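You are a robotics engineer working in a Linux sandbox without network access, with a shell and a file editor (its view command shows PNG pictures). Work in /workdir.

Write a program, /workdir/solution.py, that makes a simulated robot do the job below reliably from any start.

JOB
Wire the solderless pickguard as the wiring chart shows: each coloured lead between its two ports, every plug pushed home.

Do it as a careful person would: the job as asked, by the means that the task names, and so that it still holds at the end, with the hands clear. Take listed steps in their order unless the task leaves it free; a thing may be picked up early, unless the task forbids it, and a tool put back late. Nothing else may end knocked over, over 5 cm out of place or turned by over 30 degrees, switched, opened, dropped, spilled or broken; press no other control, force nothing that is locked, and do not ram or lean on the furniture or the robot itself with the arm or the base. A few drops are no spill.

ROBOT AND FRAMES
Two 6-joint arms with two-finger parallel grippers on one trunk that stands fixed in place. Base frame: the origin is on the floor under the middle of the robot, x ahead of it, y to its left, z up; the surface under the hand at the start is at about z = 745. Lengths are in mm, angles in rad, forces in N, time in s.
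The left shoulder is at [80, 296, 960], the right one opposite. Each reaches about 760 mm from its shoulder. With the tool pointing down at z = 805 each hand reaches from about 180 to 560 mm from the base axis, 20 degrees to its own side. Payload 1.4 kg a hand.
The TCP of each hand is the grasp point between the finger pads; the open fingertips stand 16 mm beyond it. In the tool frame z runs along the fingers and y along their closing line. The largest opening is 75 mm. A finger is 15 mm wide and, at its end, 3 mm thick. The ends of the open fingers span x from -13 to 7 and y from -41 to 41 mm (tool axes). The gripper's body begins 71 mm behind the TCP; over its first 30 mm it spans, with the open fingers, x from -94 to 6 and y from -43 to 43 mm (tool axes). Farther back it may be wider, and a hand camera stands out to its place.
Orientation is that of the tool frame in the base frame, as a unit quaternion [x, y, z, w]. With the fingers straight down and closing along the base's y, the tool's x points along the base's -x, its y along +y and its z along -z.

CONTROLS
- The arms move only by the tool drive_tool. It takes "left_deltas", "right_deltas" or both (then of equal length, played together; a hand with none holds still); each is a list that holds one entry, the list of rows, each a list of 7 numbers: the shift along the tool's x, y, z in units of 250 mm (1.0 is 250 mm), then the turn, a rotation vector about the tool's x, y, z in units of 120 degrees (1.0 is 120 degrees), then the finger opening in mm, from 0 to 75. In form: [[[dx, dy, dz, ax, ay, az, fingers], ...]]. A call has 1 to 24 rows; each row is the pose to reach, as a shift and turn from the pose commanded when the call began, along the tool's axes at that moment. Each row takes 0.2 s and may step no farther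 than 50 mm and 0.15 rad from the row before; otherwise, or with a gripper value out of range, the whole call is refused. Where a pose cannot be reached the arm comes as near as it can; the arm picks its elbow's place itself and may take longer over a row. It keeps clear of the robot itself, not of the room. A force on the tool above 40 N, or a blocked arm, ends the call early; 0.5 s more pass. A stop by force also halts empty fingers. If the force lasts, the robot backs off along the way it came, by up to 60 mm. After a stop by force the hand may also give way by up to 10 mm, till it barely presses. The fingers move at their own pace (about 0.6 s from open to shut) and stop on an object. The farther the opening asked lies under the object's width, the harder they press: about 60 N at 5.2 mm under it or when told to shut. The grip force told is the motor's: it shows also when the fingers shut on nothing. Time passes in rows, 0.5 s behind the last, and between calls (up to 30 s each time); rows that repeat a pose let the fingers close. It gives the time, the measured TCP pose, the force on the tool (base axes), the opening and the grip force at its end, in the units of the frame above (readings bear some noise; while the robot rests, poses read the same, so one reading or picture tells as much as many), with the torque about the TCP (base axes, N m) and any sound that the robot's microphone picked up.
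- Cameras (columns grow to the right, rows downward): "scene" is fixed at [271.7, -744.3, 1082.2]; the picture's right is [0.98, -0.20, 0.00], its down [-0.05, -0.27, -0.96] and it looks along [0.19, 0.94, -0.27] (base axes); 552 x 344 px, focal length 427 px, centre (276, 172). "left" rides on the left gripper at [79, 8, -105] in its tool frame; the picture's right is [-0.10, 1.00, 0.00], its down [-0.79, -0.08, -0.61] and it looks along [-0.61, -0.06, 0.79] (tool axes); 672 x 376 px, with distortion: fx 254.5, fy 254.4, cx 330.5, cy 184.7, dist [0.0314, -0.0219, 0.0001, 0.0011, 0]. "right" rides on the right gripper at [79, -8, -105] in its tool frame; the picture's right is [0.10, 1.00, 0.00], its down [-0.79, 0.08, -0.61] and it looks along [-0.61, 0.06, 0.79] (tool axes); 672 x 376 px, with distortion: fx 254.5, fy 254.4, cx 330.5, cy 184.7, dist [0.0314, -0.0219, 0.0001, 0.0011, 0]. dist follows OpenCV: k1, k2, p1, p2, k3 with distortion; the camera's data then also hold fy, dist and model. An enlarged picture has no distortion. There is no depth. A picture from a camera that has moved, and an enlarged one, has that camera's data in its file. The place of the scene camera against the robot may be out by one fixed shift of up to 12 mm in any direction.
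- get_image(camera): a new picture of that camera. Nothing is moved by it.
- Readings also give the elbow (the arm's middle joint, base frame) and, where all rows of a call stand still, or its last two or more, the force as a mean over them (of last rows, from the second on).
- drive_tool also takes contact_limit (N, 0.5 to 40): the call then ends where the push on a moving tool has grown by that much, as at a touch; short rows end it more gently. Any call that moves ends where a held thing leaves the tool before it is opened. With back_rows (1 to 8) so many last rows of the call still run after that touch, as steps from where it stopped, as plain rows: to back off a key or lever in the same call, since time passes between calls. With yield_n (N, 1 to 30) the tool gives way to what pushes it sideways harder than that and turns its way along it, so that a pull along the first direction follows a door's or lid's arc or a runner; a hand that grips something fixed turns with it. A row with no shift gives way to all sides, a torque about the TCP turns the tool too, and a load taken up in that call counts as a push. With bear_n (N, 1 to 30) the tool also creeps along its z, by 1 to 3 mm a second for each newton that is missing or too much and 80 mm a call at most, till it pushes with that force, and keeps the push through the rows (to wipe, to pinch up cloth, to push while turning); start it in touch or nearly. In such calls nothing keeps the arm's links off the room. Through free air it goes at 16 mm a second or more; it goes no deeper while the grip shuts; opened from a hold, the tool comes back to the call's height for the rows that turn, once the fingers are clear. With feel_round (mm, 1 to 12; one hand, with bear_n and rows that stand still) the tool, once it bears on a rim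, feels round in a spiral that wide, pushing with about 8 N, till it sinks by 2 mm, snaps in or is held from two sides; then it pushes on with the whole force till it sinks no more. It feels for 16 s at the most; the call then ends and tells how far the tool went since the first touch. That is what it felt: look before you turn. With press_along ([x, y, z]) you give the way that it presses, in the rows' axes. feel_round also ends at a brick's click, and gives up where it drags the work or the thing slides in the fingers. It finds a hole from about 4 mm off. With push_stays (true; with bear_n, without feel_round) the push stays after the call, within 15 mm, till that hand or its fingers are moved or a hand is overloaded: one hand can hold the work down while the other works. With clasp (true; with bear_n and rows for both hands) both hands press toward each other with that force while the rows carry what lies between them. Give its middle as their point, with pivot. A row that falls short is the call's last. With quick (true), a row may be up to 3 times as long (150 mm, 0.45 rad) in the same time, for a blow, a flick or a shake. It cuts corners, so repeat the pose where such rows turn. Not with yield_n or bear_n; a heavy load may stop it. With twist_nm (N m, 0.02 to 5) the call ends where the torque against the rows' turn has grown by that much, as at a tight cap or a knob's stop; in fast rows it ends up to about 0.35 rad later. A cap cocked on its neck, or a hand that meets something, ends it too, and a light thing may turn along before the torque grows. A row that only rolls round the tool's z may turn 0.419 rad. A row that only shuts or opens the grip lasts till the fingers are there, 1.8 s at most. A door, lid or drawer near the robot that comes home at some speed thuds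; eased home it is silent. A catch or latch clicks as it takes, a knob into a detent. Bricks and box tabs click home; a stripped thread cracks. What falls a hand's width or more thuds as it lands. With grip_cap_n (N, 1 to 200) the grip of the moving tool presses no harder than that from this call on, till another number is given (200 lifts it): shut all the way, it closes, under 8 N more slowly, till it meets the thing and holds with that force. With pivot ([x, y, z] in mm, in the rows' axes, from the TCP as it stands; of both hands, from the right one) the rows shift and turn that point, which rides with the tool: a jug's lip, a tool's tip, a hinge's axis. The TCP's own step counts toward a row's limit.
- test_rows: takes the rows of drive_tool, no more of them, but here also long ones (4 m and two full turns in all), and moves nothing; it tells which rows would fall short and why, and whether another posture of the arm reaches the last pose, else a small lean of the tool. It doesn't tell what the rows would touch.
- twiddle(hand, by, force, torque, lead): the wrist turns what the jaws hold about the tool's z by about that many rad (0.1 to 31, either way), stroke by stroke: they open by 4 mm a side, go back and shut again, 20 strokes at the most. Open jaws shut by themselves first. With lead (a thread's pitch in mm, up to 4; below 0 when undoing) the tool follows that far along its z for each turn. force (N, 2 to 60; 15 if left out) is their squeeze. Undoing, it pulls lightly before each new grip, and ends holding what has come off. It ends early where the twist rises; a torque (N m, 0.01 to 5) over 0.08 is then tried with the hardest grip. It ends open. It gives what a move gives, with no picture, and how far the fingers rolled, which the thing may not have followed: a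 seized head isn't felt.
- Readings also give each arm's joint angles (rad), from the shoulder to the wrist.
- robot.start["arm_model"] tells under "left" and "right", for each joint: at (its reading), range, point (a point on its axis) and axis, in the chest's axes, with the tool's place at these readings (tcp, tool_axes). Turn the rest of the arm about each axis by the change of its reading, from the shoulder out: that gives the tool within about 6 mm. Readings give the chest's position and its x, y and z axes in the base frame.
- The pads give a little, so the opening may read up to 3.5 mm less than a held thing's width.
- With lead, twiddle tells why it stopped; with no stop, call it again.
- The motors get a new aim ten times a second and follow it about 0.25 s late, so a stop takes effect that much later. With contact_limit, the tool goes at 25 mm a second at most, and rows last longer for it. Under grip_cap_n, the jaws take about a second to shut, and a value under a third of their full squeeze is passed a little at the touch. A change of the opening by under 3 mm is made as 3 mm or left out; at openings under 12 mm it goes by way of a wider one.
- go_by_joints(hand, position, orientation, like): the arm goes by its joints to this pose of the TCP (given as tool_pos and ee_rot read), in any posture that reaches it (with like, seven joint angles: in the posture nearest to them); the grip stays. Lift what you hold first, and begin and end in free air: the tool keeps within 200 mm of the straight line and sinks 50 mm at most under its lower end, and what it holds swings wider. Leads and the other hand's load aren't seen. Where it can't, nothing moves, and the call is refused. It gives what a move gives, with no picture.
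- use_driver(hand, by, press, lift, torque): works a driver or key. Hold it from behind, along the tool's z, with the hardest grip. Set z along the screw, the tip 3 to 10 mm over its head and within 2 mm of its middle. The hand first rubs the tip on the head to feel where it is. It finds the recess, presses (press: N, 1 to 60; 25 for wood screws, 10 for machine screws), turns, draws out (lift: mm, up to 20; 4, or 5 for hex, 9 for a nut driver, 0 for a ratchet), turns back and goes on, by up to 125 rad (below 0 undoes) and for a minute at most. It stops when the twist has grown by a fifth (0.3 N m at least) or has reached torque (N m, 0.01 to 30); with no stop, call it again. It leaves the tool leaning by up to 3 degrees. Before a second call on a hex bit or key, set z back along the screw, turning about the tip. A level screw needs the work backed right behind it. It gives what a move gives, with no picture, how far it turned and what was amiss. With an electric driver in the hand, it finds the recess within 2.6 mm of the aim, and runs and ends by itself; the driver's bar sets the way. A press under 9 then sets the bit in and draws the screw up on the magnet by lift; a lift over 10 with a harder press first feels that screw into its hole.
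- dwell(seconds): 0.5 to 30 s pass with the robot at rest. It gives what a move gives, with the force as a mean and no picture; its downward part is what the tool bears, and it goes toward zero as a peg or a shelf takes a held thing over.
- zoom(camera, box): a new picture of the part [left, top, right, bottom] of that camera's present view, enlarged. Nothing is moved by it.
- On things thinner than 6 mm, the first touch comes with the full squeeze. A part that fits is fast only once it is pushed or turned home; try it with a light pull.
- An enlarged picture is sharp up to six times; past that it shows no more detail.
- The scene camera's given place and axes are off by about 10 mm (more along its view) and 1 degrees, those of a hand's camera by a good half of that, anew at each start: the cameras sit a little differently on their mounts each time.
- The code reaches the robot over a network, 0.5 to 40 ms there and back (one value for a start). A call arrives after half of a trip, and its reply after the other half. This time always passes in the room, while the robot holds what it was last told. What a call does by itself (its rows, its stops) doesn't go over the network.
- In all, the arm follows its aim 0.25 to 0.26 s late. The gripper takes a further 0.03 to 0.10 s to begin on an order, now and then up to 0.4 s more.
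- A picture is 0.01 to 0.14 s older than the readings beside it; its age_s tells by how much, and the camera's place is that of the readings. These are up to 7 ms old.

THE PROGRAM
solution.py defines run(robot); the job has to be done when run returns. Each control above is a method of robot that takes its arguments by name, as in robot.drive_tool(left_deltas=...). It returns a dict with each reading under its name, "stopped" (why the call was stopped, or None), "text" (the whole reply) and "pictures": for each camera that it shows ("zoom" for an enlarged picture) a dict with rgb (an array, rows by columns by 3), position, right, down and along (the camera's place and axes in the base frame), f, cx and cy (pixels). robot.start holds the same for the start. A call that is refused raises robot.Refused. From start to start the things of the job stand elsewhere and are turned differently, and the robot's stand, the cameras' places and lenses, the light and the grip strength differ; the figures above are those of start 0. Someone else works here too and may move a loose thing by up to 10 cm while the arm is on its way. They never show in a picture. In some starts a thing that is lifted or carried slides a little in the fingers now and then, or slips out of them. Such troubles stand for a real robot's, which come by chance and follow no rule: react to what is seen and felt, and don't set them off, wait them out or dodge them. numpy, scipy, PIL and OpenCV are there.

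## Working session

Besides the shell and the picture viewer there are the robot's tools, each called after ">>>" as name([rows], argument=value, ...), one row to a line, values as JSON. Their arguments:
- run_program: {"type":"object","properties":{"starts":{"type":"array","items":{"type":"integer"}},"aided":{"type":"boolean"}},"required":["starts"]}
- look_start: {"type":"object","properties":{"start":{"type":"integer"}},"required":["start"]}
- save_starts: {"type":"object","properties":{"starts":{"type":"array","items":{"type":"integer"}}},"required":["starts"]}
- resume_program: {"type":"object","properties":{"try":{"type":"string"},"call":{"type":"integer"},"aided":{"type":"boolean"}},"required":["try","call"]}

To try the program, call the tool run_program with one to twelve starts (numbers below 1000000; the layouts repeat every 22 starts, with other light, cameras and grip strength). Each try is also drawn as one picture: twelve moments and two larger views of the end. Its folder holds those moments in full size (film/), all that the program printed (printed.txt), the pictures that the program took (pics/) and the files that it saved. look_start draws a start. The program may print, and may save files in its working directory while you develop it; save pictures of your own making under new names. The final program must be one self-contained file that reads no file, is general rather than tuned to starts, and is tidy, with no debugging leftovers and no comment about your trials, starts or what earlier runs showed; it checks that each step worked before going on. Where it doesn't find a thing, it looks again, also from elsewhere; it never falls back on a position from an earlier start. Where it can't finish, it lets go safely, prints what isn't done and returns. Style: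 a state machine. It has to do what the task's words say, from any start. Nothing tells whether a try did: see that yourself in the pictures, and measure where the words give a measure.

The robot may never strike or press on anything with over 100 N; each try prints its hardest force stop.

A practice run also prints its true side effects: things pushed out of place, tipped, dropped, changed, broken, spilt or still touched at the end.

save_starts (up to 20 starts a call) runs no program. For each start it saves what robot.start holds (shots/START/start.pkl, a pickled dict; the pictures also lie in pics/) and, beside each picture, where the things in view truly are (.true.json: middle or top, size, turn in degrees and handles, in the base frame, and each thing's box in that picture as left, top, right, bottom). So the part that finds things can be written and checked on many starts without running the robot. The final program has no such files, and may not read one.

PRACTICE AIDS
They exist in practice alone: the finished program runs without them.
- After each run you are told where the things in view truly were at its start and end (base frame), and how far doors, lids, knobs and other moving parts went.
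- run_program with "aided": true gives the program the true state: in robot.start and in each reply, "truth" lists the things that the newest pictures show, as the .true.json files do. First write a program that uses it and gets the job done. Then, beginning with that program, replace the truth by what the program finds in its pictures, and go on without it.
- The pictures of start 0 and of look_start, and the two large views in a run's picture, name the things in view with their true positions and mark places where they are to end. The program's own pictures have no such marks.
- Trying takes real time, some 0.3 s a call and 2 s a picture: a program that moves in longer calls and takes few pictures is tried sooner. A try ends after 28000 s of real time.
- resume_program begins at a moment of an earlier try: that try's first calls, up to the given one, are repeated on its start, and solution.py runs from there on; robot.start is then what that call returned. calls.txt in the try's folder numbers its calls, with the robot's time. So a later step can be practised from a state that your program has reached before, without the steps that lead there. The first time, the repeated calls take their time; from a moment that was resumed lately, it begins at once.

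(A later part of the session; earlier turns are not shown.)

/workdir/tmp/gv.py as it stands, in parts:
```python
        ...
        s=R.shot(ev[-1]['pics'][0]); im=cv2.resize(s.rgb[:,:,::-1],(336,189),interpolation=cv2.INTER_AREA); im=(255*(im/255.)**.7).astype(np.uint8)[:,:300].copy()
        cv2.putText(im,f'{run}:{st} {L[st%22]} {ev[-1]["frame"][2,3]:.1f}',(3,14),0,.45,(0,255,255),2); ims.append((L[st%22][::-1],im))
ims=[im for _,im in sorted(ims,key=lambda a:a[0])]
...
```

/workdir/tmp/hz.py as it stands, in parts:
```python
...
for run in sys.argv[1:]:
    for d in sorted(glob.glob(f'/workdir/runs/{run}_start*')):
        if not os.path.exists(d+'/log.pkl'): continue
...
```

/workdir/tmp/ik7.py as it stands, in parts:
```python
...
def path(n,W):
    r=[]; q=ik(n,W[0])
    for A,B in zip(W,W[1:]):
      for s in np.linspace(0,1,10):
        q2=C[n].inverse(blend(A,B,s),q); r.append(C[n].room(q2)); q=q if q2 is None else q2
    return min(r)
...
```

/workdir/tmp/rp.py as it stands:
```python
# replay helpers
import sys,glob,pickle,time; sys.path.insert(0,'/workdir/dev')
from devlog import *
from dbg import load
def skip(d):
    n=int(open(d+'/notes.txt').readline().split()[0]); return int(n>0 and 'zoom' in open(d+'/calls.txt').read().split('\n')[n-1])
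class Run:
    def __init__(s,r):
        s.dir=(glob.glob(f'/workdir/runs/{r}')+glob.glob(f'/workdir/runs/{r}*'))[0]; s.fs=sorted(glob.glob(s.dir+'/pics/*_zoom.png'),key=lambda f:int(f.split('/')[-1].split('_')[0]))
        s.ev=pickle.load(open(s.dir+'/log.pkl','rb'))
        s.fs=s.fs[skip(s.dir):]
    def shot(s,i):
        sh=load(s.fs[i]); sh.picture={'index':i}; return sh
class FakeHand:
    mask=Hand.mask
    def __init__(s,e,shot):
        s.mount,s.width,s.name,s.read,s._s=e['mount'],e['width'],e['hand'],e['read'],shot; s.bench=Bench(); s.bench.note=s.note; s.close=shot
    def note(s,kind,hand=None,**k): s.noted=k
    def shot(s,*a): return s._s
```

View /workdir/tmp/m.png

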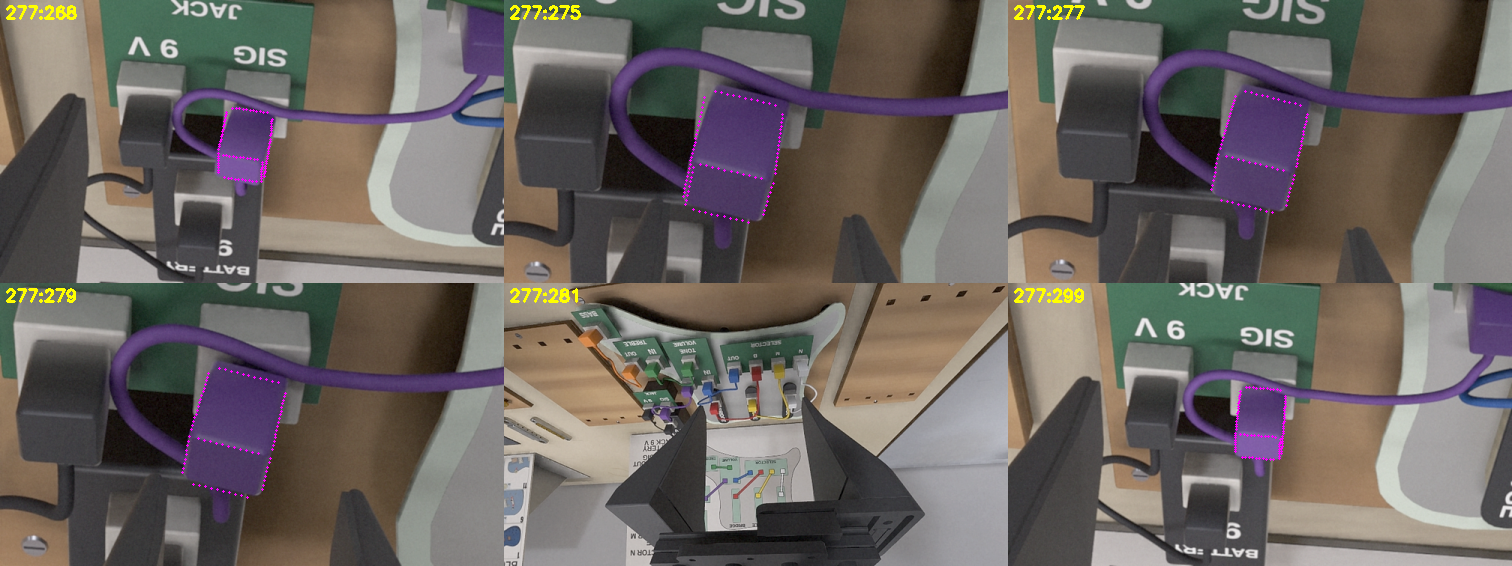

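```bash
cd /workdir; cat dev/vision.py | sed -n 1,151p; sed -n 80,221p dev/model.py
```

```text
from model import *

# ---------------------------------------------------------------------------
# Pictures, and fitting known edges to them
# ---------------------------------------------------------------------------


class Shot:
    """One picture, free of distortion. `read` is the camera's frame by the robot's readings."""

    def __init__(self, picture):
        self.rgb = np.ascontiguousarray(picture["rgb"])
        self.f = float(picture["f"])
        self.centre = np.array([picture["cx"], picture["cy"]]) - 0.5
        if picture.get("dist") is not None:
            K = np.array([[self.f, 0, self.centre[0]], [0, self.f, self.centre[1]], [0, 0, 1]])
            self.rgb = cv2.undistort(self.rgb, K, np.array(picture["dist"], float))
        axes = np.array([picture["right"], picture["down"], picture["along"]]).T
        self.read = frame(Rot.from_matrix(axes).as_matrix(), picture["position"])
        self.height, self.width = self.rgb.shape[:2]
        self.smooth = cv2.GaussianBlur(self.rgb.astype(np.float32), (0, 0), 0.7)
        self.covered = np.zeros((self.height, self.width), np.uint8)
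        self.known_slopes = {}

    def slopes(self, step):
        """The change of colour along the columns and the rows, over about so many pixels."""
        if step not in self.known_slopes:
            image = cv2.GaussianBlur(self.smooth, (0, 0), 0.7 * step)
            self.known_slopes[step] = [cv2.Sobel(image, -1, *d) * float(0.5 + 0.5 * step) for d in ((1, 0), (0, 1))]
        return self.known_slopes[step]

    def project(self, points):
        """Pixels of points given in the camera's frame."""
        return points[..., :2] / np.maximum(points[..., 2:], 1.0) * self.f + self.centre

    def inside(self, pixels, border=3):
        return ((pixels >= border) & (pixels < (self.width - 1 - border, self.height - 1 - border))).all(-1)

    def silhouette(self, hulls, grow=0.0):
        """The mask of convex bodies, each given by its corners in the camera's frame."""
        mask = np.zeros_like(self.covered)
        for hull in hulls:
            corners = cv2.convexHull(np.round(self.project(hull) * 8).clip(-2e5, 2e5).astype(np.int32))
            cv2.fillConvexPoly(mask, corners, 1, shift=3)
            if grow >= 1:
                cv2.polylines(mask, [corners], True, 1, int(2 * grow), shift=3)
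        return mask

    def sample(self, image, pixels):
        pixels = np.asarray(pixels, np.float32)
        return cv2.remap(image, pixels[..., 0], pixels[..., 1], cv2.INTER_LINEAR, borderMode=cv2.BORDER_REPLICATE)


class Trace:
    """Edges as they should lie in a picture whose camera has the given frame among them."""

    def __init__(self, shot, edges, camera):
        edges = edges.moved(inv(camera))
        pixels = shot.project(edges.point)
        keep = (edges.point[:, 2] > 20) & shot.inside(pixels)
        at = np.round(pixels[keep]).astype(int)
        keep[keep] = shot.covered[at[:, 1], at[:, 0]] == 0
        self.shot, self.edges, pixels = shot, edges[keep], pixels[keep]
        point = self.edges.point
        along = unit(shot.project(point + 0.1 * self.edges.along) - pixels)
        normal = along[:, ::-1] * (1, -1)
        outward = ((shot.project(point + 0.1 * self.edges.out) - pixels) * normal).sum(1, keepdims=True)
        self.normal = normal * np.where(outward < 0, -1, 1)
        scale = shot.f / point[:, 2:]
        self.pixels = pixels + self.normal * self.edges.round[:, None] * scale
        pull = np.c_[self.normal, -(self.normal * point[:, :2]).sum(1) / point[:, 2]] * scale
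        self.slope = np.c_[-pull, np.cross(pull, point)]

    def __len__(self):
        return len(self.pixels)

    def search(self, reach):
        """How far out the picture's edge lies at each point, in pixels, and how clear it is (0 to 1)."""
        steps = np.arange(-reach - 1, reach + 1.01, 0.5)
        across = self.pixels[:, None] + self.normal[:, None] * steps[:, None]
        side = self.normal[:, None, ::-1] * (1, -1)
        profile = sum(self.shot.sample(self.shot.smooth, across + k * side) for k in (-1, 0, 1)) / 3
        change = profile[:, 2:] - profile[:, :-2]
        colour = self.edges.colour[:, None]
        score = np.where(colour.any(2), (change * colour).sum(2), np.linalg.norm(change, axis=2) / 1.7)
        steps, rows = steps[1:-1], np.arange(len(self))
        best = (score * np.exp(-0.5 * (steps / reach) ** 2))[:, 1:-1].argmax(1) + 1
        for _ in range(2):
            best = np.clip(best + (score[rows, best + 1] > score[rows, best]) * 1
                           - (score[rows, best - 1] > score[rows, best]), 1, len(steps) - 2)
        a, b, c = (score[rows, best + k] for k in (-1, 0, 1))
        peak = (b >= a) & (b >= c)
        offset = steps[best] + peak * 0.25 * (a - c) / np.minimum(a - 2 * b + c, -1e-6)
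        return offset, peak * np.clip((b - 2.5) / 10, 0, 1)

    def match(self, reach, step):
        """How well the edges can be laid on the picture's by a shift of up to `reach` pixels, and that shift."""
        gx, gy = self.shot.slopes(step)
        some = slice(None, None, len(self) // 400 + 1)
        shifts = np.mgrid[-reach:reach + 0.1:step, -reach:reach + 0.1:step].reshape(2, -1).T
        at = self.pixels[some] + shifts[:, None]
        normal, colour = self.normal[some].astype(np.float32), self.edges.colour[some].astype(np.float32)
        change = self.shot.sample(gx, at) * normal[:, :1] + self.shot.sample(gy, at) * normal[:, 1:]
        score = np.where(colour.any(1), (change * colour).sum(2), np.linalg.norm(change, axis=2) / 1.7)
        score = np.tanh(score / 60).mean(1)
        return score.max(), shifts[score.argmax()]

    def best_shift(self, reach):
        return self.match(reach, max(1.0, reach / 14))[1]


def doubt(pivot, mm, degrees):
    """The information of a camera frame that is known to `mm` at the frame `pivot` and to `degrees` about it."""
    back = inv(pivot)
    R, p = back[:3, :3], back[:3, 3]
    A = np.block([[R, np.cross(np.eye(3), p) @ R], [np.zeros((3, 3)), R]])
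    sigma = np.r_[np.broadcast_to(mm, 3), np.radians(np.broadcast_to(degrees, 3))]
    return A.T @ (A / sigma[:, None] ** 2)


class Fit:
    """The camera frame that lays edges(eye) on the pictures, near a prior frame with the given information."""

    def __init__(self, shots, edges, prior, information, reaches, start=None):
        self.camera = prior if start is None else start
        self.good, self.count, self.traces = 0.0, 0, []
        for reach in reaches:
            visible = edges(self.camera[:3, 3])
            traces = [t for t in (Trace(shot, visible, self.camera) for shot in shots) if len(t)]
            if not traces:
                break
            offset, clear = np.hstack([trace.search(reach) for trace in traces])
            slope = np.vstack([trace.slope for trace in traces])
            pull = information @ untwist(inv(self.camera) @ prior)
            step = np.zeros(6)
            for width in (1.0, 0.7, 0.5, 0.4, 0.33, 0.33):
                miss = offset - slope @ step
                weight = clear / (1 + (miss / (width * reach)) ** 2) ** 2
                step = np.linalg.solve((slope.T * weight) @ slope + information, (slope.T * weight) @ offset + pull)
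            self.camera = self.camera @ twist(step)
            self.good, self.count = float(((clear > 0.1) & (np.abs(miss) < 0.9)).sum()), len(miss)
            self.traces, self.miss, self.clear = traces, miss, clear

    @property
    def share(self):
        return self.good / max(self.count, 1)


def slid(camera, shot, pixels, depth):
    """The camera frame, moved so that things at that depth shift by so many pixels."""
    return camera @ shift(*(-np.asarray(pixels) * depth / shot.f), 0)
            parts.append(cls.line((*a, z), (*b, z), out, colour, step, UP, side * np.array(out)))
        return cls.join(parts)

    @classmethod
    def box(cls, bounds, colour, step, radius=0.0, margin=0.7):
        """The outline of a box, from whichever side it is seen."""
        ends = np.reshape(bounds, (3, 2)) + [radius, -radius]
        parts = []
        for k in range(3):
            i, j = (k + 1) % 3, (k + 2) % 3
            for si, sj in ((0, 0), (0, 1), (1, 0), (1, 1)):
                a, b = np.zeros(3), np.zeros(3)
                a[[i, j, k]] = ends[i, si], ends[j, sj], ends[k, 0] + margin
                b[[i, j, k]] = ends[i, si], ends[j, sj], ends[k, 1] - margin
                m, n = np.eye(3)[i] * (2 * si - 1), np.eye(3)[j] * (2 * sj - 1)
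                if b[k] > a[k]:
                    parts += [cls.line(a, b, m + n, colour, step, f, g, radius) for f, g in ((m, n), (n, m))]
        return cls.join(parts)

    @property
    def surface(self):
        return self.point + unit(self.out) * self.round[:, None]

    def moved(self, T):
        R = T[:3, :3].T
        return Edges(apply(T, self.point), self.along @ R, self.out @ R, self.front @ R, self.back @ R,
                     self.round, self.colour)

    def seen_from(self, eye):
        view = eye - self.point
        return self[((self.front * view).sum(1) >= 0) & ((self.back * view).sum(1) <= 0)]


def behind(points, eye, boxes, gap=1.5):
    """Which points have one of the boxes (rows of x0, x1, y0, y1, z0, z1) between them and the eye."""
    ray = eye - points + 1e-6
    start = (points + unit(ray) * gap)[:, None]
    t0, t1 = (boxes[:, 0::2] - start) / ray[:, None], (boxes[:, 1::2] - start) / ray[:, None]
    return (np.maximum(t0, t1).min(2) > np.maximum(np.minimum(t0, t1).max(2), 0)).any(1)


def board_model():
    """The edges of the fixed parts, and the boxes that may hide them."""
    edges, boxes = [], []
    for x, y in PORTS.values():
        boxes.append((x - 7.35, x + 7.35, y - 8.35, y + 8.35, DECK - 0.6, PORT_TOP))
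        edges.append(Edges.box(boxes[-1], WHITE, 2.2, 0.6))
        edges.append(Edges.rim(x - 2.7, x + 2.7, y - 4.03, y + 4.03, PORT_TOP + 0.2, DARK, 0.9, 0.7))
    for x, y in RACK_HOLES.values():
        edges.append(Edges.rim(x - 3.25, x + 3.25, y - 4.75, y + 4.75, RACK_TOP, DARK, 1.2, 1.0))
    for outline in CIRCUIT_BOARDS:
        boxes.append((*outline, DECK - 1.6, DECK))
        edges.append(Edges.box(boxes[-1], GREEN, 3.5, margin=1.5))
    for name in ("NECK", "MIDDLE", "BRIDGE"):
        y = PORTS[name][1]
        boxes.append((5, 79, y - 9, y + 9, DECK - 12, DECK))
        for s, x in ((-1, 10.8), (1, 73.2)):
            edges.append(Edges.line((11, y + 10 * s, DECK), (73, y + 10 * s, DECK), (0, s, 0), DARK, 4, UP, (0, s, 0)))
            for a in np.linspace(-1.3, 1.3, 8):
                out = np.array([s * np.cos(a), np.sin(a), 0])
                mid, half = (x, y, DECK) + 10 * out, np.cross(UP, out)
                edges.append(Edges.line(mid - half, mid + half, out, DARK, 4, UP, out))
    boxes.append((52, 117, -137, -103, BASE_TOP, DECK))
    edges.append(Edges.box(boxes[-1], DARK, 4, 1.0))
    for outline, top in (((-130, 122, -160, 160), BASE_TOP), ((-100, 100, 188, 336), RACK_TOP),
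                         ((-100, 100, -336, -188), RACK_TOP)):
        boxes.append((*outline, 0, top))
        edges += [Edges.rim(*outline, top, WOOD, 4, 3, 1), Edges.rim(*outline, top, LIGHT, 4, 3, -1)]
    boxes += [(-75, 92, -68, 118, 31, 34), (-5, 29, -137, -103, BASE_TOP, DECK - 2)]
    return Edges.join(edges), np.array(boxes, float)


def finger_edges(opening):
    """The outline of the fingertips as the hand's camera sees it, in the tool's frame."""
    parts = []
    for s in (-1, 1):
        y = s * opening / 2
        parts += [Edges.line((5, y, 16), (-4, y, 16), (0, -s, 0), DARK, 0.8),
                  Edges.line((-7, y + s * 0.1, 14), (-25, y + s * 0.1, -5), (0, -s, 0), DARK, 2),
                  Edges.line((6, y + s * 3.45, 13), (6, y + s * 7.1, -8), (0, s, 0), DARK, 1.2),
                  Edges.line((6.5, y + s * 0.7, 15.5), (6.5, y + s * 2.3, 15.5), (1, 0, 1), DARK, 0.25)]
    return Edges.join(parts)


def hand_hulls(opening):
    """Corner points of the two fingers and of the gripper's body, in the tool's frame."""
    finger = np.array([(7, 0, 16), (7, 3.5, 16), (-6, 0, 16), (-6, 3.5, 16), (7, 0, -55), (7, 21, -55),
                       (-75, 0, -55), (-75, 21, -55)]) + (0, opening / 2, 0)
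    body = [(x, y, z) for x in (-94, 7) for y in (-60, 60) for z in (-52, -100)]
    return [finger, finger * (1, -1, 1), np.array(body, float)]


def hand_points(opening):
    """Points all over a gripper and its camera, in the tool's frame."""
    fingers = [(x, side * (opening / 2 + y), 16 - back) for back in range(0, 71, 14) for side in (-1, 1)
               for x in np.linspace(7, -6 - back, 2 + back // 14) for y in (0, 3.5 + back / 4)]
    boxes = np.mgrid[-94:9:17, -51:52:17, -200:-55:18], np.mgrid[24:100:18, -34:35:17, -135:-80:18]
    return np.vstack([fingers, *(box.reshape(3, -1).T for box in boxes)])


def strikes(pose):
    """Whether a gripper at a pose would be down in the bench, or in the chart that leans behind the board."""
    x, _, z = apply(pose, [(0, 0, 16), *product((-94, 7), (-51, 51), (-55, -200)), *product([100], (-34, 34), (-80, -135))]).T
    return ((z < -4) | (z < 275) & (x > 150 + 0.45 * z)).any()


def plug_body(bottom):
    return Edges.join([Edges.box((-5, 5, -6, 6, bottom, BODY - 0.2), ANY, STEP, 1.0, 0.2),
                       Edges.rim(-4.45, 4.45, -5.45, 5.45, BODY, ANY, STEP, 0.6, -1)])


def underside(x, y, z):
    return Edges.rim(-x, x, -y, y, -z, ANY, STEP, 0.4, -1).moved(turn("x", 180))


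STEP = 0.45
STANDING_BODY = plug_body(0)
LOOSE_BODY = Edges.join([plug_body(-0.6), underside(4.4, 5.4, -0.6)])
LOOSE_NOSE = Edges.join([Edges.box((-2, 2, -3.5, 3.5, -NOSE, -0.4), ANY, STEP, 0.4, 0.1), underside(1.85, 3.35, -NOSE)])
PLUG_BOXES = np.array([(-4.8, 4.8, -5.8, 5.8, -0.6, BODY), (-2, 2, -3.5, 3.5, -NOSE, -0.6), (5, 12, -1.5, 1.5, 10.3, 13.3)])


def standing_plug(eye):
    """The edges that show of a plug whose nose is in a hole."""
    return STANDING_BODY.seen_from(eye)


def loose_plug(eye):
    """The edges that show of a free plug with the first piece of its cord. Those of its outline are round."""
    boot = BOOT - 0.3 * UP
    side = unit(np.cross((1, 0, 0), eye - boot))
    cord = Edges.join([Edges.line(boot + (a, 0, 0) + s * flare * side, boot + (b, 0, 0), s * side, ANY, STEP, radius=radius)
                       for s in (-1, 1) for a, b, radius, flare in ((-2.2, 0.2, 1.8, 0.4), (1.2, 6, 1.25, 0))])
    return Edges.join([part[~behind(part.surface, eye, np.delete(PLUG_BOXES, k, 0), 0.1)]
                       for k, part in enumerate((LOOSE_BODY.seen_from(eye), LOOSE_NOSE.seen_from(eye), cord))])


def plug_outline(eye):
    """The outline of a free plug in a picture whose red shows the body and whose green the nose."""
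    edges = loose_plug(eye)
    edges.colour = -np.eye(3)[(edges.point[:, 2] < 0) * 1]
    return edges[edges.round > 0]
```

```bash
cd /workdir; cat dev/bench.py dev/geo.py
```

```text
from hand import *

# ---------------------------------------------------------------------------
# What is known of the bench
# ---------------------------------------------------------------------------


class Plug:
    """`facing` is 1 where the cord leaves along the board's x, and -1 where it leaves against it.

    `hanging` is the direction, in the plug's frame, that points up when it hangs from its cord.
    """

    def __init__(self, colour, facing, hole):
        self.colour, self.facing, self.hole = colour, facing, hole
        self.row, self.hanging = HOLES[hole][1], STRAIGHT
        self.proud, self.presses, self.looks, self.releases = False, 0, 0, 0

    def frame_in(self, hole, height=0.0):
        return shift(*(HOLES[hole] + height * UP)) @ turn("z", 90 - 90 * self.facing)


class Bench:
    def __init__(self):
        self.base = np.eye(4)
        self.hands, self.plugs, self.sounds = [], [], ""
        self.fixed_edges, self.fixed_boxes = board_model()
        self.plug_edges = Edges.box((-5, 5, -6, 6, 0, BODY), ANY, 2.0, 1.0)
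        self.note = lambda *a, **k: None  # DEV

    def partner(self, plug):
        return next(other for other in self.plugs if other.colour == plug.colour and other is not plug)

    def boxes(self):
        plugs = [np.repeat(HOLES[plug.hole], 2) + (-5, 5, -6, 6, 0, BODY) for plug in self.plugs if plug.hole]
        return np.vstack([self.fixed_boxes, *plugs])

    def edges(self, eye):
        """The edges that show from a place."""
        plugs = [self.plug_edges.moved(shift(*HOLES[plug.hole])) for plug in self.plugs if plug.hole]
        edges = Edges.join([self.fixed_edges, *plugs]).seen_from(eye)
        return edges[~behind(edges.surface + 0.2 * unit(edges.out), eye, self.boxes())]

    def clear_height(self, places, reach=14.0):
        """The top of whatever stands within `reach` of each place."""
        boxes, xy = self.boxes(), np.asarray(places)[:, None, :2]
        gap = np.linalg.norm(np.maximum(0, np.maximum(boxes[:, [0, 2]] - xy, xy - boxes[:, [1, 3]])), axis=2)
        return np.where(gap < reach, boxes[:, 5], 0).max(1)


def board_candidates(shot):
    """Likely frames of the board in the base frame, from the pattern of its green circuit boards."""
    cell, level = 3.0, 745 + DECK
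    x, y = np.mgrid[100:760:cell, -450:450:cell]
    seen = apply(inv(shot.read), np.stack([x, y, np.full_like(x, level)], -1))
    pixels = shot.project(seen)
    rgb = shot.sample(shot.smooth, pixels) / np.median(shot.smooth.max(2))
    visible = shot.inside(pixels) & (seen[..., 2] > 50) & (shot.sample(shot.covered, pixels) == 0)
    green = np.clip(((rgb[..., 1] - rgb[..., 0]) / (rgb.sum(2) + 0.15) - 0.02) * 12, 0, 1)
    evidence = np.where(visible, green - 0.3, 0).astype(np.float32)
    found = []
    for yaw in range(-24, 25, 4):
        grid = np.mgrid[-60:61, -60:61].transpose(1, 2, 0) * cell @ turn("z", yaw)[:2, :2]
        u, v = grid[..., 0], grid[..., 1]
        pattern = np.any([(u > a) & (u < b) & (v > c) & (v < d) for a, b, c, d in CIRCUIT_BOARDS], 0).astype(np.float32)
        pattern -= 0.7 * cv2.GaussianBlur(pattern, (0, 0), 5)
        score = cv2.filter2D(evidence, -1, pattern, borderType=cv2.BORDER_CONSTANT)
        at = np.unravel_index(score.argmax(), score.shape)
        found.append((score[at], shift(x[at], y[at], level - DECK) @ turn("z", yaw)))
    return [board for _, board in sorted(found, key=lambda item: -item[0])[:3]]


def find_board(shot, bench):
    """The best fit of the board's edges to a picture taken from above."""
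    fits = []
    for board in board_candidates(shot):
        for rise in (-14, 0, 14):
            camera = inv(board) @ shot.read
            middle = apply(inv(camera), (-45, -20, DECK))
            camera = camera @ shift(*(-unit(middle) * rise))
            trace = Trace(shot, bench.edges(camera[:3, 3]), camera)
            if len(trace) > 300:
                start = slid(camera, shot, trace.best_shift(7), middle[2])
                fits.append(Fit([shot], bench.edges, camera, doubt(shift(*middle), 15, 5), (7, 6, 5, 4, 3, 3, 2, 2), start))
                if fits[-1].share > 0.66:
                    return fits[-1]
    return max((fit for fit in fits if fit.share > 0.5), key=lambda fit: fit.good, default=None)


def colour_at(shot, camera, points):
    """The middle colour that a picture shows at some points; None if most are hidden."""
    seen = apply(inv(camera), points)
    pixels = shot.project(seen)[None]
    shown = (seen[:, 2] > 30) & shot.inside(pixels)[0] & (shot.sample(shot.covered, pixels)[0] == 0)
    return np.median(shot.sample(shot.smooth, pixels)[0, shown], 0) if shown.mean() > 0.3 else None


def white_of(hand):
    """The colour of the ports' white tops in the hand's last wide picture."""
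    rims = [HOLES[port] + (x, y, 0) for port in PORTS for x, y in ((-6, -6), (-6, 6), (-5, 0), (0, 7), (0, -7))]
    camera = hand.pose @ hand.mount
    colours = [colour_at(hand.wide, camera, points) for points in np.reshape(rims, (len(PORTS), -1, 3))]
    return np.percentile([colour for colour in colours if colour is not None], 60, axis=0)


def unlike(rgb, colour):
    """How far colours, as shares of white, are from a named one, in usual deviations."""
    rgb, known = np.maximum(rgb, 0.02), np.array(COLOURS[colour])
    total = rgb.sum(-1)
    hue = np.linalg.norm(rgb / total[..., None] - known / known.sum(), axis=-1)
    return np.hypot(hue / 0.035, np.log(total / known.sum()) / 0.35)


def read_racks(hands):
    """The colour of the lead in each row of the racks; None if too many rows are hidden."""
    inside = np.mgrid[-2:3:2, -2:3:2, 7:14:3].reshape(3, -1).T
    names, cost = list(CHART), np.zeros((len(RACK_ROWS), len(CHART)))
    for row, y in enumerate(RACK_ROWS):
        hand = hands[y < 0]
        seen = [colour_at(hand.wide, hand.pose @ hand.mount, inside + (x, y, RACK_TOP)) for x in RACK_ENDS]
        seen = [rgb / hand.white for rgb in seen if rgb is not None]
        if seen:
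            rgb = max(seen, key=lambda rgb: unlike(rgb, "wood"))
            cost[row] = [min(unlike(rgb, name), 6) for name in names]
    rows, columns = linear_sum_assignment(cost)
    hands[0].bench.note('colours', cost=np.round(cost[rows, columns], 1), names=[names[column] for column in columns])  # DEV
    return [names[column] for column in columns] if (~cost.any(1)).sum() < 2 else None
import heapq
import re
from collections import Counter
from contextlib import contextmanager
from copy import copy
from enum import Enum
from functools import lru_cache, partial
from itertools import product

import cv2
import numpy as np
from numpy.lib.stride_tricks import sliding_window_view
from scipy.optimize import linear_sum_assignment
from scipy.spatial.distance import cdist
from scipy.spatial.transform import Rotation as Rot

# ---------------------------------------------------------------------------
# Frames
# ---------------------------------------------------------------------------

DEGREE = np.pi / 180


def frame(R=None, p=(0, 0, 0)):
    T = np.eye(4)
    if R is not None:
        T[:3, :3] = R
    T[:3, 3] = p
    return T


def shift(x, y, z):
    return frame(p=(x, y, z))


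def turn(axis, degrees):
    return frame(Rot.from_euler(axis, degrees, degrees=True).as_matrix())


def about(point, T):
    """The same motion, about another point than the origin."""
    return shift(*point) @ T @ shift(*-point)


def inv(T):
    return frame(T[:3, :3].T, -T[:3, :3].T @ T[:3, 3])


def apply(T, points):
    return np.asarray(points, float) @ T[:3, :3].T + T[:3, 3]


def twist(x):
    """The frame of a shift x[:3] and a rotation vector x[3:]."""
    return frame(Rot.from_rotvec(x[3:]).as_matrix(), x[:3])


def untwist(T):
    return np.r_[T[:3, 3], Rot.from_matrix(T[:3, :3]).as_rotvec()]


def blend(A, B, s):
    return A @ twist(untwist(inv(A) @ B) * s)


def unit(v):
    return v / np.maximum(np.linalg.norm(v, axis=-1, keepdims=True), 1e-9)


def angle(A, B):
    return float(np.degrees(np.linalg.norm(untwist(inv(A) @ B)[3:])))


class Chain:
    """The six moving joints of one arm, in the base frame: a swivel, three hinges in one plane, a yaw and a roll."""

    LEVEL = np.array([0, 0, np.pi / 2, 0, np.pi / 2, 0])

    def __init__(self, model, reading):
        chest = frame(np.array(reading["chest axes"]).T, reading["chest position"])
        self.used = [i for i, (lo, hi) in enumerate(model["range"]) if hi > lo]
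        self.at = np.array(model["at"])[self.used]
        self.low, self.high = np.array(model["range"])[self.used].T
        self.points = apply(chest, np.array(model["point"])[self.used])
        self.axes = unit(np.array(model["axis"])[self.used] @ chest[:3, :3].T)
        tool = Rot.from_matrix(np.array(model["tool_axes"]).T).as_matrix()
        self.tool = chest @ frame(tool, model["tcp"])
        self.cross = [np.cross(np.eye(3), a) for a in self.axes]
        self.level = self.links(self.LEVEL)

    def links(self, q):
        """The tool's frame, and a point and the direction of each joint's axis."""
        T, points, axes = np.eye(4), [], []
        for point, axis, K, a in zip(self.points, self.axes, self.cross, q - self.at):
            points.append(apply(T, point))
            axes.append(T[:3, :3] @ axis)
            R = np.eye(3) + np.sin(a) * K + (1 - np.cos(a)) * K @ K
            T = T @ frame(R, point - R @ point)
        return T @ self.tool, np.array(points), np.array(axes)

    def forward(self, q):
        """The tool's frame, and its Jacobian in base axes."""
        T, points, axes = self.links(q)
        return T, np.vstack([np.cross(axes, T[:3, 3] - points).T, axes.T])

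    def solve(self, goal):
        """The joint angles for a tool frame, whatever their ranges. The elbow is straight if it is too far away."""
        tool, points, axes = self.level
        motion, wrist = goal @ inv(tool), np.r_[points[4, :2], points[5, 2]]
        x, y, _ = apply(motion, wrist) - points[0]
        motion = about(points[0], turn("z", -np.arctan2(y, x) / DEGREE)) @ motion
        R = motion[:3, :3]
        pitch, yaw, roll = np.arctan2(-R[2, 0], R[0, 0]), np.arcsin(R[1, 0].clip(-1, 1)), np.arctan2(-R[1, 2], R[1, 1])
        shoulder, elbow, hinge, start, end = np.vstack([points[1:4], wrist, apply(motion, wrist)]) @ (1, 0, -1j)
        upper, lower, span = elbow - shoulder, hinge - elbow, end - (start - hinge) * np.exp(1j * pitch) - shoulder
        cosine = (abs(span) ** 2 - abs(upper) ** 2 - abs(lower) ** 2) / (2 * abs(upper * lower))
        bend = np.arccos(cosine.clip(-1, 1)) - np.angle(lower / upper)
        lift = np.angle(span / (upper + lower * np.exp(1j * bend)))
        senses = np.sign(axes[range(6), (2, 1, 1, 1, 2, 0)])
        return self.LEVEL + senses * (np.arctan2(y, x), lift, bend, pitch - lift - bend, yaw, roll)

    def miss(self, q, goal):
        """The shift and turn that the tool still needs to reach a frame, and their Jacobian; a rad counts as 200 mm."""
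        T, J = self.forward(q)
        scale = np.array([1, 1, 1, 200, 200, 200])
        return np.r_[(goal - T)[:3, 3], untwist(goal @ inv(T))[3:]] * scale, J * scale[:, None]

    def inverse(self, goal, q):
        """The joint angles within their ranges that come nearest to a tool frame. If it is far out of reach, near q."""
        q = min(self.solve(goal).clip(self.low, self.high), q, key=lambda q: np.linalg.norm(self.miss(q, goal)[0]))
        for _ in range(10):
            miss, J = self.miss(q, goal)
            if np.linalg.norm(miss) < 0.5:
                break
            J *= np.where(miss @ J > 0, q < self.high, q > self.low)
            damping = 100 * np.linalg.norm(miss) * np.eye(6)
            q = np.clip(q + np.linalg.solve(J.T @ J + damping, miss @ J), self.low, self.high)
        return q

    def room(self, goal):
        """How far the joints are from their ends, and the elbow from straight, in rad; negative if out of reach."""
        q = self.solve(goal)
        return min(*(q - self.low), *(self.high - q), q[2] - 0.5)

    def faults(self, q):
        """How the usual faults of a soft arm shift and turn the tool, in its own axes: one column each."""
        T, points, axes = self.links(q)
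        masses = [(1.2, (points[1] + points[2]) / 2, 2), (1.2, (points[2] + points[3]) / 2, 3),
                  (0.5, points[3], 4), (1.0, apply(T, (-44, 0, -110)), 6)]
        torque = sum(kg * (np.cross(at - points, (0, 0, -0.00981)) * axes).sum(1) * (np.arange(6) < carriers)
                     for kg, at, carriers in masses)
        to_tool = np.kron(np.eye(2), T[:3, :3].T)
        J = to_tool @ np.vstack([np.cross(axes, T[:3, 3] - points).T, axes.T]) * DEGREE
        stand = to_tool @ np.block([[np.eye(3), -np.cross(np.eye(3), T[:3, 3] - (420, 0, 780))], [np.zeros((3, 3)), np.eye(3)]])
        return np.hstack([J * 1.5, J * torque * (0, 0.15, 0.25, 0.7, 1, 1), J * (q - self.at) * 0.3,
                          stand * (12, 12, 12, DEGREE, DEGREE, 3 * DEGREE), np.diag([4, 4, 4, DEGREE, DEGREE, DEGREE])])
```

```bash
cd /workdir; python tmp/pl2.py 0 0 | cut -c1-260
```

```text
420.0 45.0 [np.float64(0.34), np.float64(0.29)] [np.float64(0.65), np.float64(0.6)] look [[np.float64(0.62), np.float64(0.47), np.float64(0.56), np.float64(0.53)], [np.float64(0.61), np.float64(0.44), np.float64(0.52), np.float64(0.41)]]
     white NECK@12/BRIDGE@12 [BRIDGE>SELECTOR N l12+0 X]
     black VOLUME OUT@12/BATTERY@12 [VOLUME OUT>JACK 9V r12+0 X]
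470.0 -5.0 [np.float64(0.23), np.float64(0.24)] [np.float64(0.53), np.float64(0.62)] look [[np.float64(0.6), np.float64(0.46), np.float64(0.45), np.float64(0.4)], [np.float64(0.6), np.float64(0.47), np.float64(0.46), np.float64(0.41)]]
     black VOLUME OUT@20/BATTERY@12 [VOLUME OUT>JACK 9V r12+0 X]
     white NECK@12/SELECTOR B@12 [SELECTOR B>SELECTOR N l12+0 X]
470.0 45.0 [np.float64(0.26), np.float64(0.2)] [np.float64(0.61), np.float64(0.55)] look [[np.float64(0.6), np.float64(0.48), np.float64(0.47), np.float64(0.47)], [np.float64(0.59), np.float64(0.44), np.float64(0.42), np.float64(0.31)]]
     white NECK@12/SELECTOR OUT@16 [SELECTOR OUT>SELECTOR N l12+0 X]
     yellow MIDDLE@12/VOLUME IN@12 [VOLUME IN>SELECTOR M l12+0 X]
     black VOLUME OUT@12/BATTERY@16 [VOLUME OUT>JACK 9V r12+0 X]
470.0 -105.0 [np.float64(0.1), np.float64(0.27)] [np.float64(0.58), np.float64(0.71)] look [[np.float64(0.57), np.float64(0.37), np.float64(0.35), np.float64(-0.03)], [np.float64(0.59), np.float64(0.5), np.float64(0.48), np.float64(0.53)]]
     orange SELECTOR M@12/BRIDGE@12 [SELECTOR M>VOLUME IN r12+0] [BRIDGE>JACK SIG r12+0] [VOLUME IN>TREBLE OUT r12+0] [JACK SIG>BASS r12+0]
     black SELECTOR M@12/BRIDGE@12 [SELECTOR M>VOLUME IN r12+0] [BRIDGE>JACK SIG r12+0] [VOLUME IN>BRIDGE r12+0] [JACK SIG>BATTERY r12+0] [BRIDGE>JACK 9V r12+0 X]
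     purple SELECTOR M@12/BRIDGE@12 [SELECTOR M>VOLUME IN r12+0] [BRIDGE>JACK SIG r12+0] [VOLUME IN>VOLUME OUT r12+0]
     green SELECTOR OUT@24/TREBLE IN@12 [SELECTOR OUT>VOLUME TONE r12+0]
420.0 -105.0 [np.float64(0.23), np.float64(0.35)] [np.float64(0.63), np.float64(0.73)] look [[np.float64(0.59), np.float64(0.4), np.float64(0.47), np.float64(0.26)], [np.float64(0.61), np.float64(0.47), np.float64(0.56), np.float64(0.58)]]
     orange VOLUME TONE@24/JACK SIG@12 [VOLUME TONE>TREBLE OUT r12+0] [JACK SIG>BASS r12+0]
     black VOLUME TONE@24/JACK SIG@12 [VOLUME TONE>BRIDGE r12+0] [JACK SIG>BATTERY r12+0] [BRIDGE>JACK 9V r12+0 X]
     purple VOLUME TONE@24/JACK SIG@12 [VOLUME TONE>VOLUME OUT r12+0]
     green SELECTOR OUT@12/TREBLE IN@12 [SELECTOR OUT>VOLUME TONE r12+0]
370.0 45.0 [np.float64(0.37), np.float64(0.35)] [np.float64(0.67), np.float64(0.63)] look [[np.float64(0.59), np.float64(0.42), np.float64(0.61), np.float64(0.56)], [np.float64(0.59), np.float64(0.43), np.float64(0.58), np.float64(0.46)]]
     
470.0 -55.0 [np.float64(0.19), np.float64(0.26)] [np.float64(0.49), np.float64(0.67)] look [[np.float64(0.59), np.float64(0.43), np.float64(0.41), np.float64(0.28)], [np.float64(0.6), np.float64(0.49), np.float64(0.48), np.float64(0.48)]]
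     orange VOLUME TONE@20/JACK SIG@12 [VOLUME TONE>TREBLE OUT r12+0] [JACK SIG>BASS r12+0]
     black VOLUME TONE@20/JACK SIG@12 [VOLUME TONE>BRIDGE r12+0] [JACK SIG>BATTERY r12+0] [BRIDGE>JACK 9V r12+0 X]
     purple VOLUME TONE@20/JACK SIG@12 [VOLUME TONE>VOLUME OUT r12+0]
370.0 -55.0 [np.float64(0.34), np.float64(0.37)] [np.float64(0.59), np.float64(0.71)] look [[np.float64(0.59), np.float64(0.42), np.float64(0.57), np.float64(0.45)], [np.float64(0.59), np.float64(0.42), np.float64(0.61), np.float64(0.57)]]
     black BRIDGE@12/BATTERY@12 [BRIDGE>JACK 9V r12+0 X]
370.0 -5.0 [np.float64(0.36), np.float64(0.37)] [np.float64(0.62), np.float64(0.68)] look [[np.float64(0.59), np.float64(0.43), np.float64(0.59), np.float64(0.51)], [np.float64(0.59), np.float64(0.43), np.float64(0.6), np.float64(0.52)]]
     black BRIDGE@12/BATTERY@12 [BRIDGE>JACK 9V r12+0 X]
420.0 95.0 [np.float64(0.35), np.float64(0.25)] [np.float64(0.7), np.float64(0.54)] look [[np.float64(0.61), np.float64(0.47), np.float64(0.56), np.float64(0.57)], [np.float64(0.6), np.float64(0.41), np.float64(0.48), np.float64(0.29)]]
     white NECK@12/BRIDGE@20 [BRIDGE>SELECTOR N l12+0 X]
     yellow MIDDLE@12/VOLUME IN@12 [VOLUME IN>SELECTOR M l12+0 X]
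```

```bash
cd /workdir/tmp; cat > gv2.py <<'EOF'
# pictures taken while lining up over a port (last insertion there): gv2.py PORT layouts runs...
import os
from rp import *
L={0:(420,45),2:(420,45),6:(420,45),8:(420,45),1:(470,-5),9:(470,-5),11:(470,-5),3:(470,45),7:(470,45),10:(470,45),12:(470,45),4:(470,-105),5:(420,-105),21:(420,-105),13:(370,45),16:(370,45),18:(370,45),20:(370,45),14:(470,-55),15:(370,-55),17:(370,-5),19:(420,95)}
ims=[]
ports=sys.argv[1].split(',')
for run in sys.argv[2:]:
    for d in sorted(glob.glob(f'/workdir/runs/{run}_start*')):
        if not os.path.exists(d+'/log.pkl'): continue
        R=Run(os.path.basename(d)); st=int(d.split('start')[1])
        for port in ports:
            ev=[a for a,b in zip(R.ev,R.ev[1:]) if a['kind']=='held' and b['kind']=='line' and np.linalg.norm((a['pose']@a['hold'])[:2,3]-HOLES[port][:2])<6]
            if not ev: continue
            s=R.shot(ev[-1]['pics'][0]); im=cv2.resize(s.rgb[:,:,::-1],(336,189),interpolation=cv2.INTER_AREA); im=(255*(im/255.)**.7).astype(np.uint8)[:170,55:280].copy()
            cv2.putText(im,f'{run}:{st} {L[st%22]}',(3,164),0,.45,(0,255,255),2); ims.append(((port,L[st%22][::-1]),im))
ims=[im for _,im in sorted(ims,key=lambda a:a[0])]
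cols=8
while len(ims)%cols: ims.append(ims[0]*0)
cv2.imwrite('/workdir/tmp/m.png',np.vstack([np.hstack(ims[k:k+cols]) for k in range(0,len(ims),cols)]))
EOF
python gv2.py BRIDGE 036 038 039
```

```text
(no output)
```

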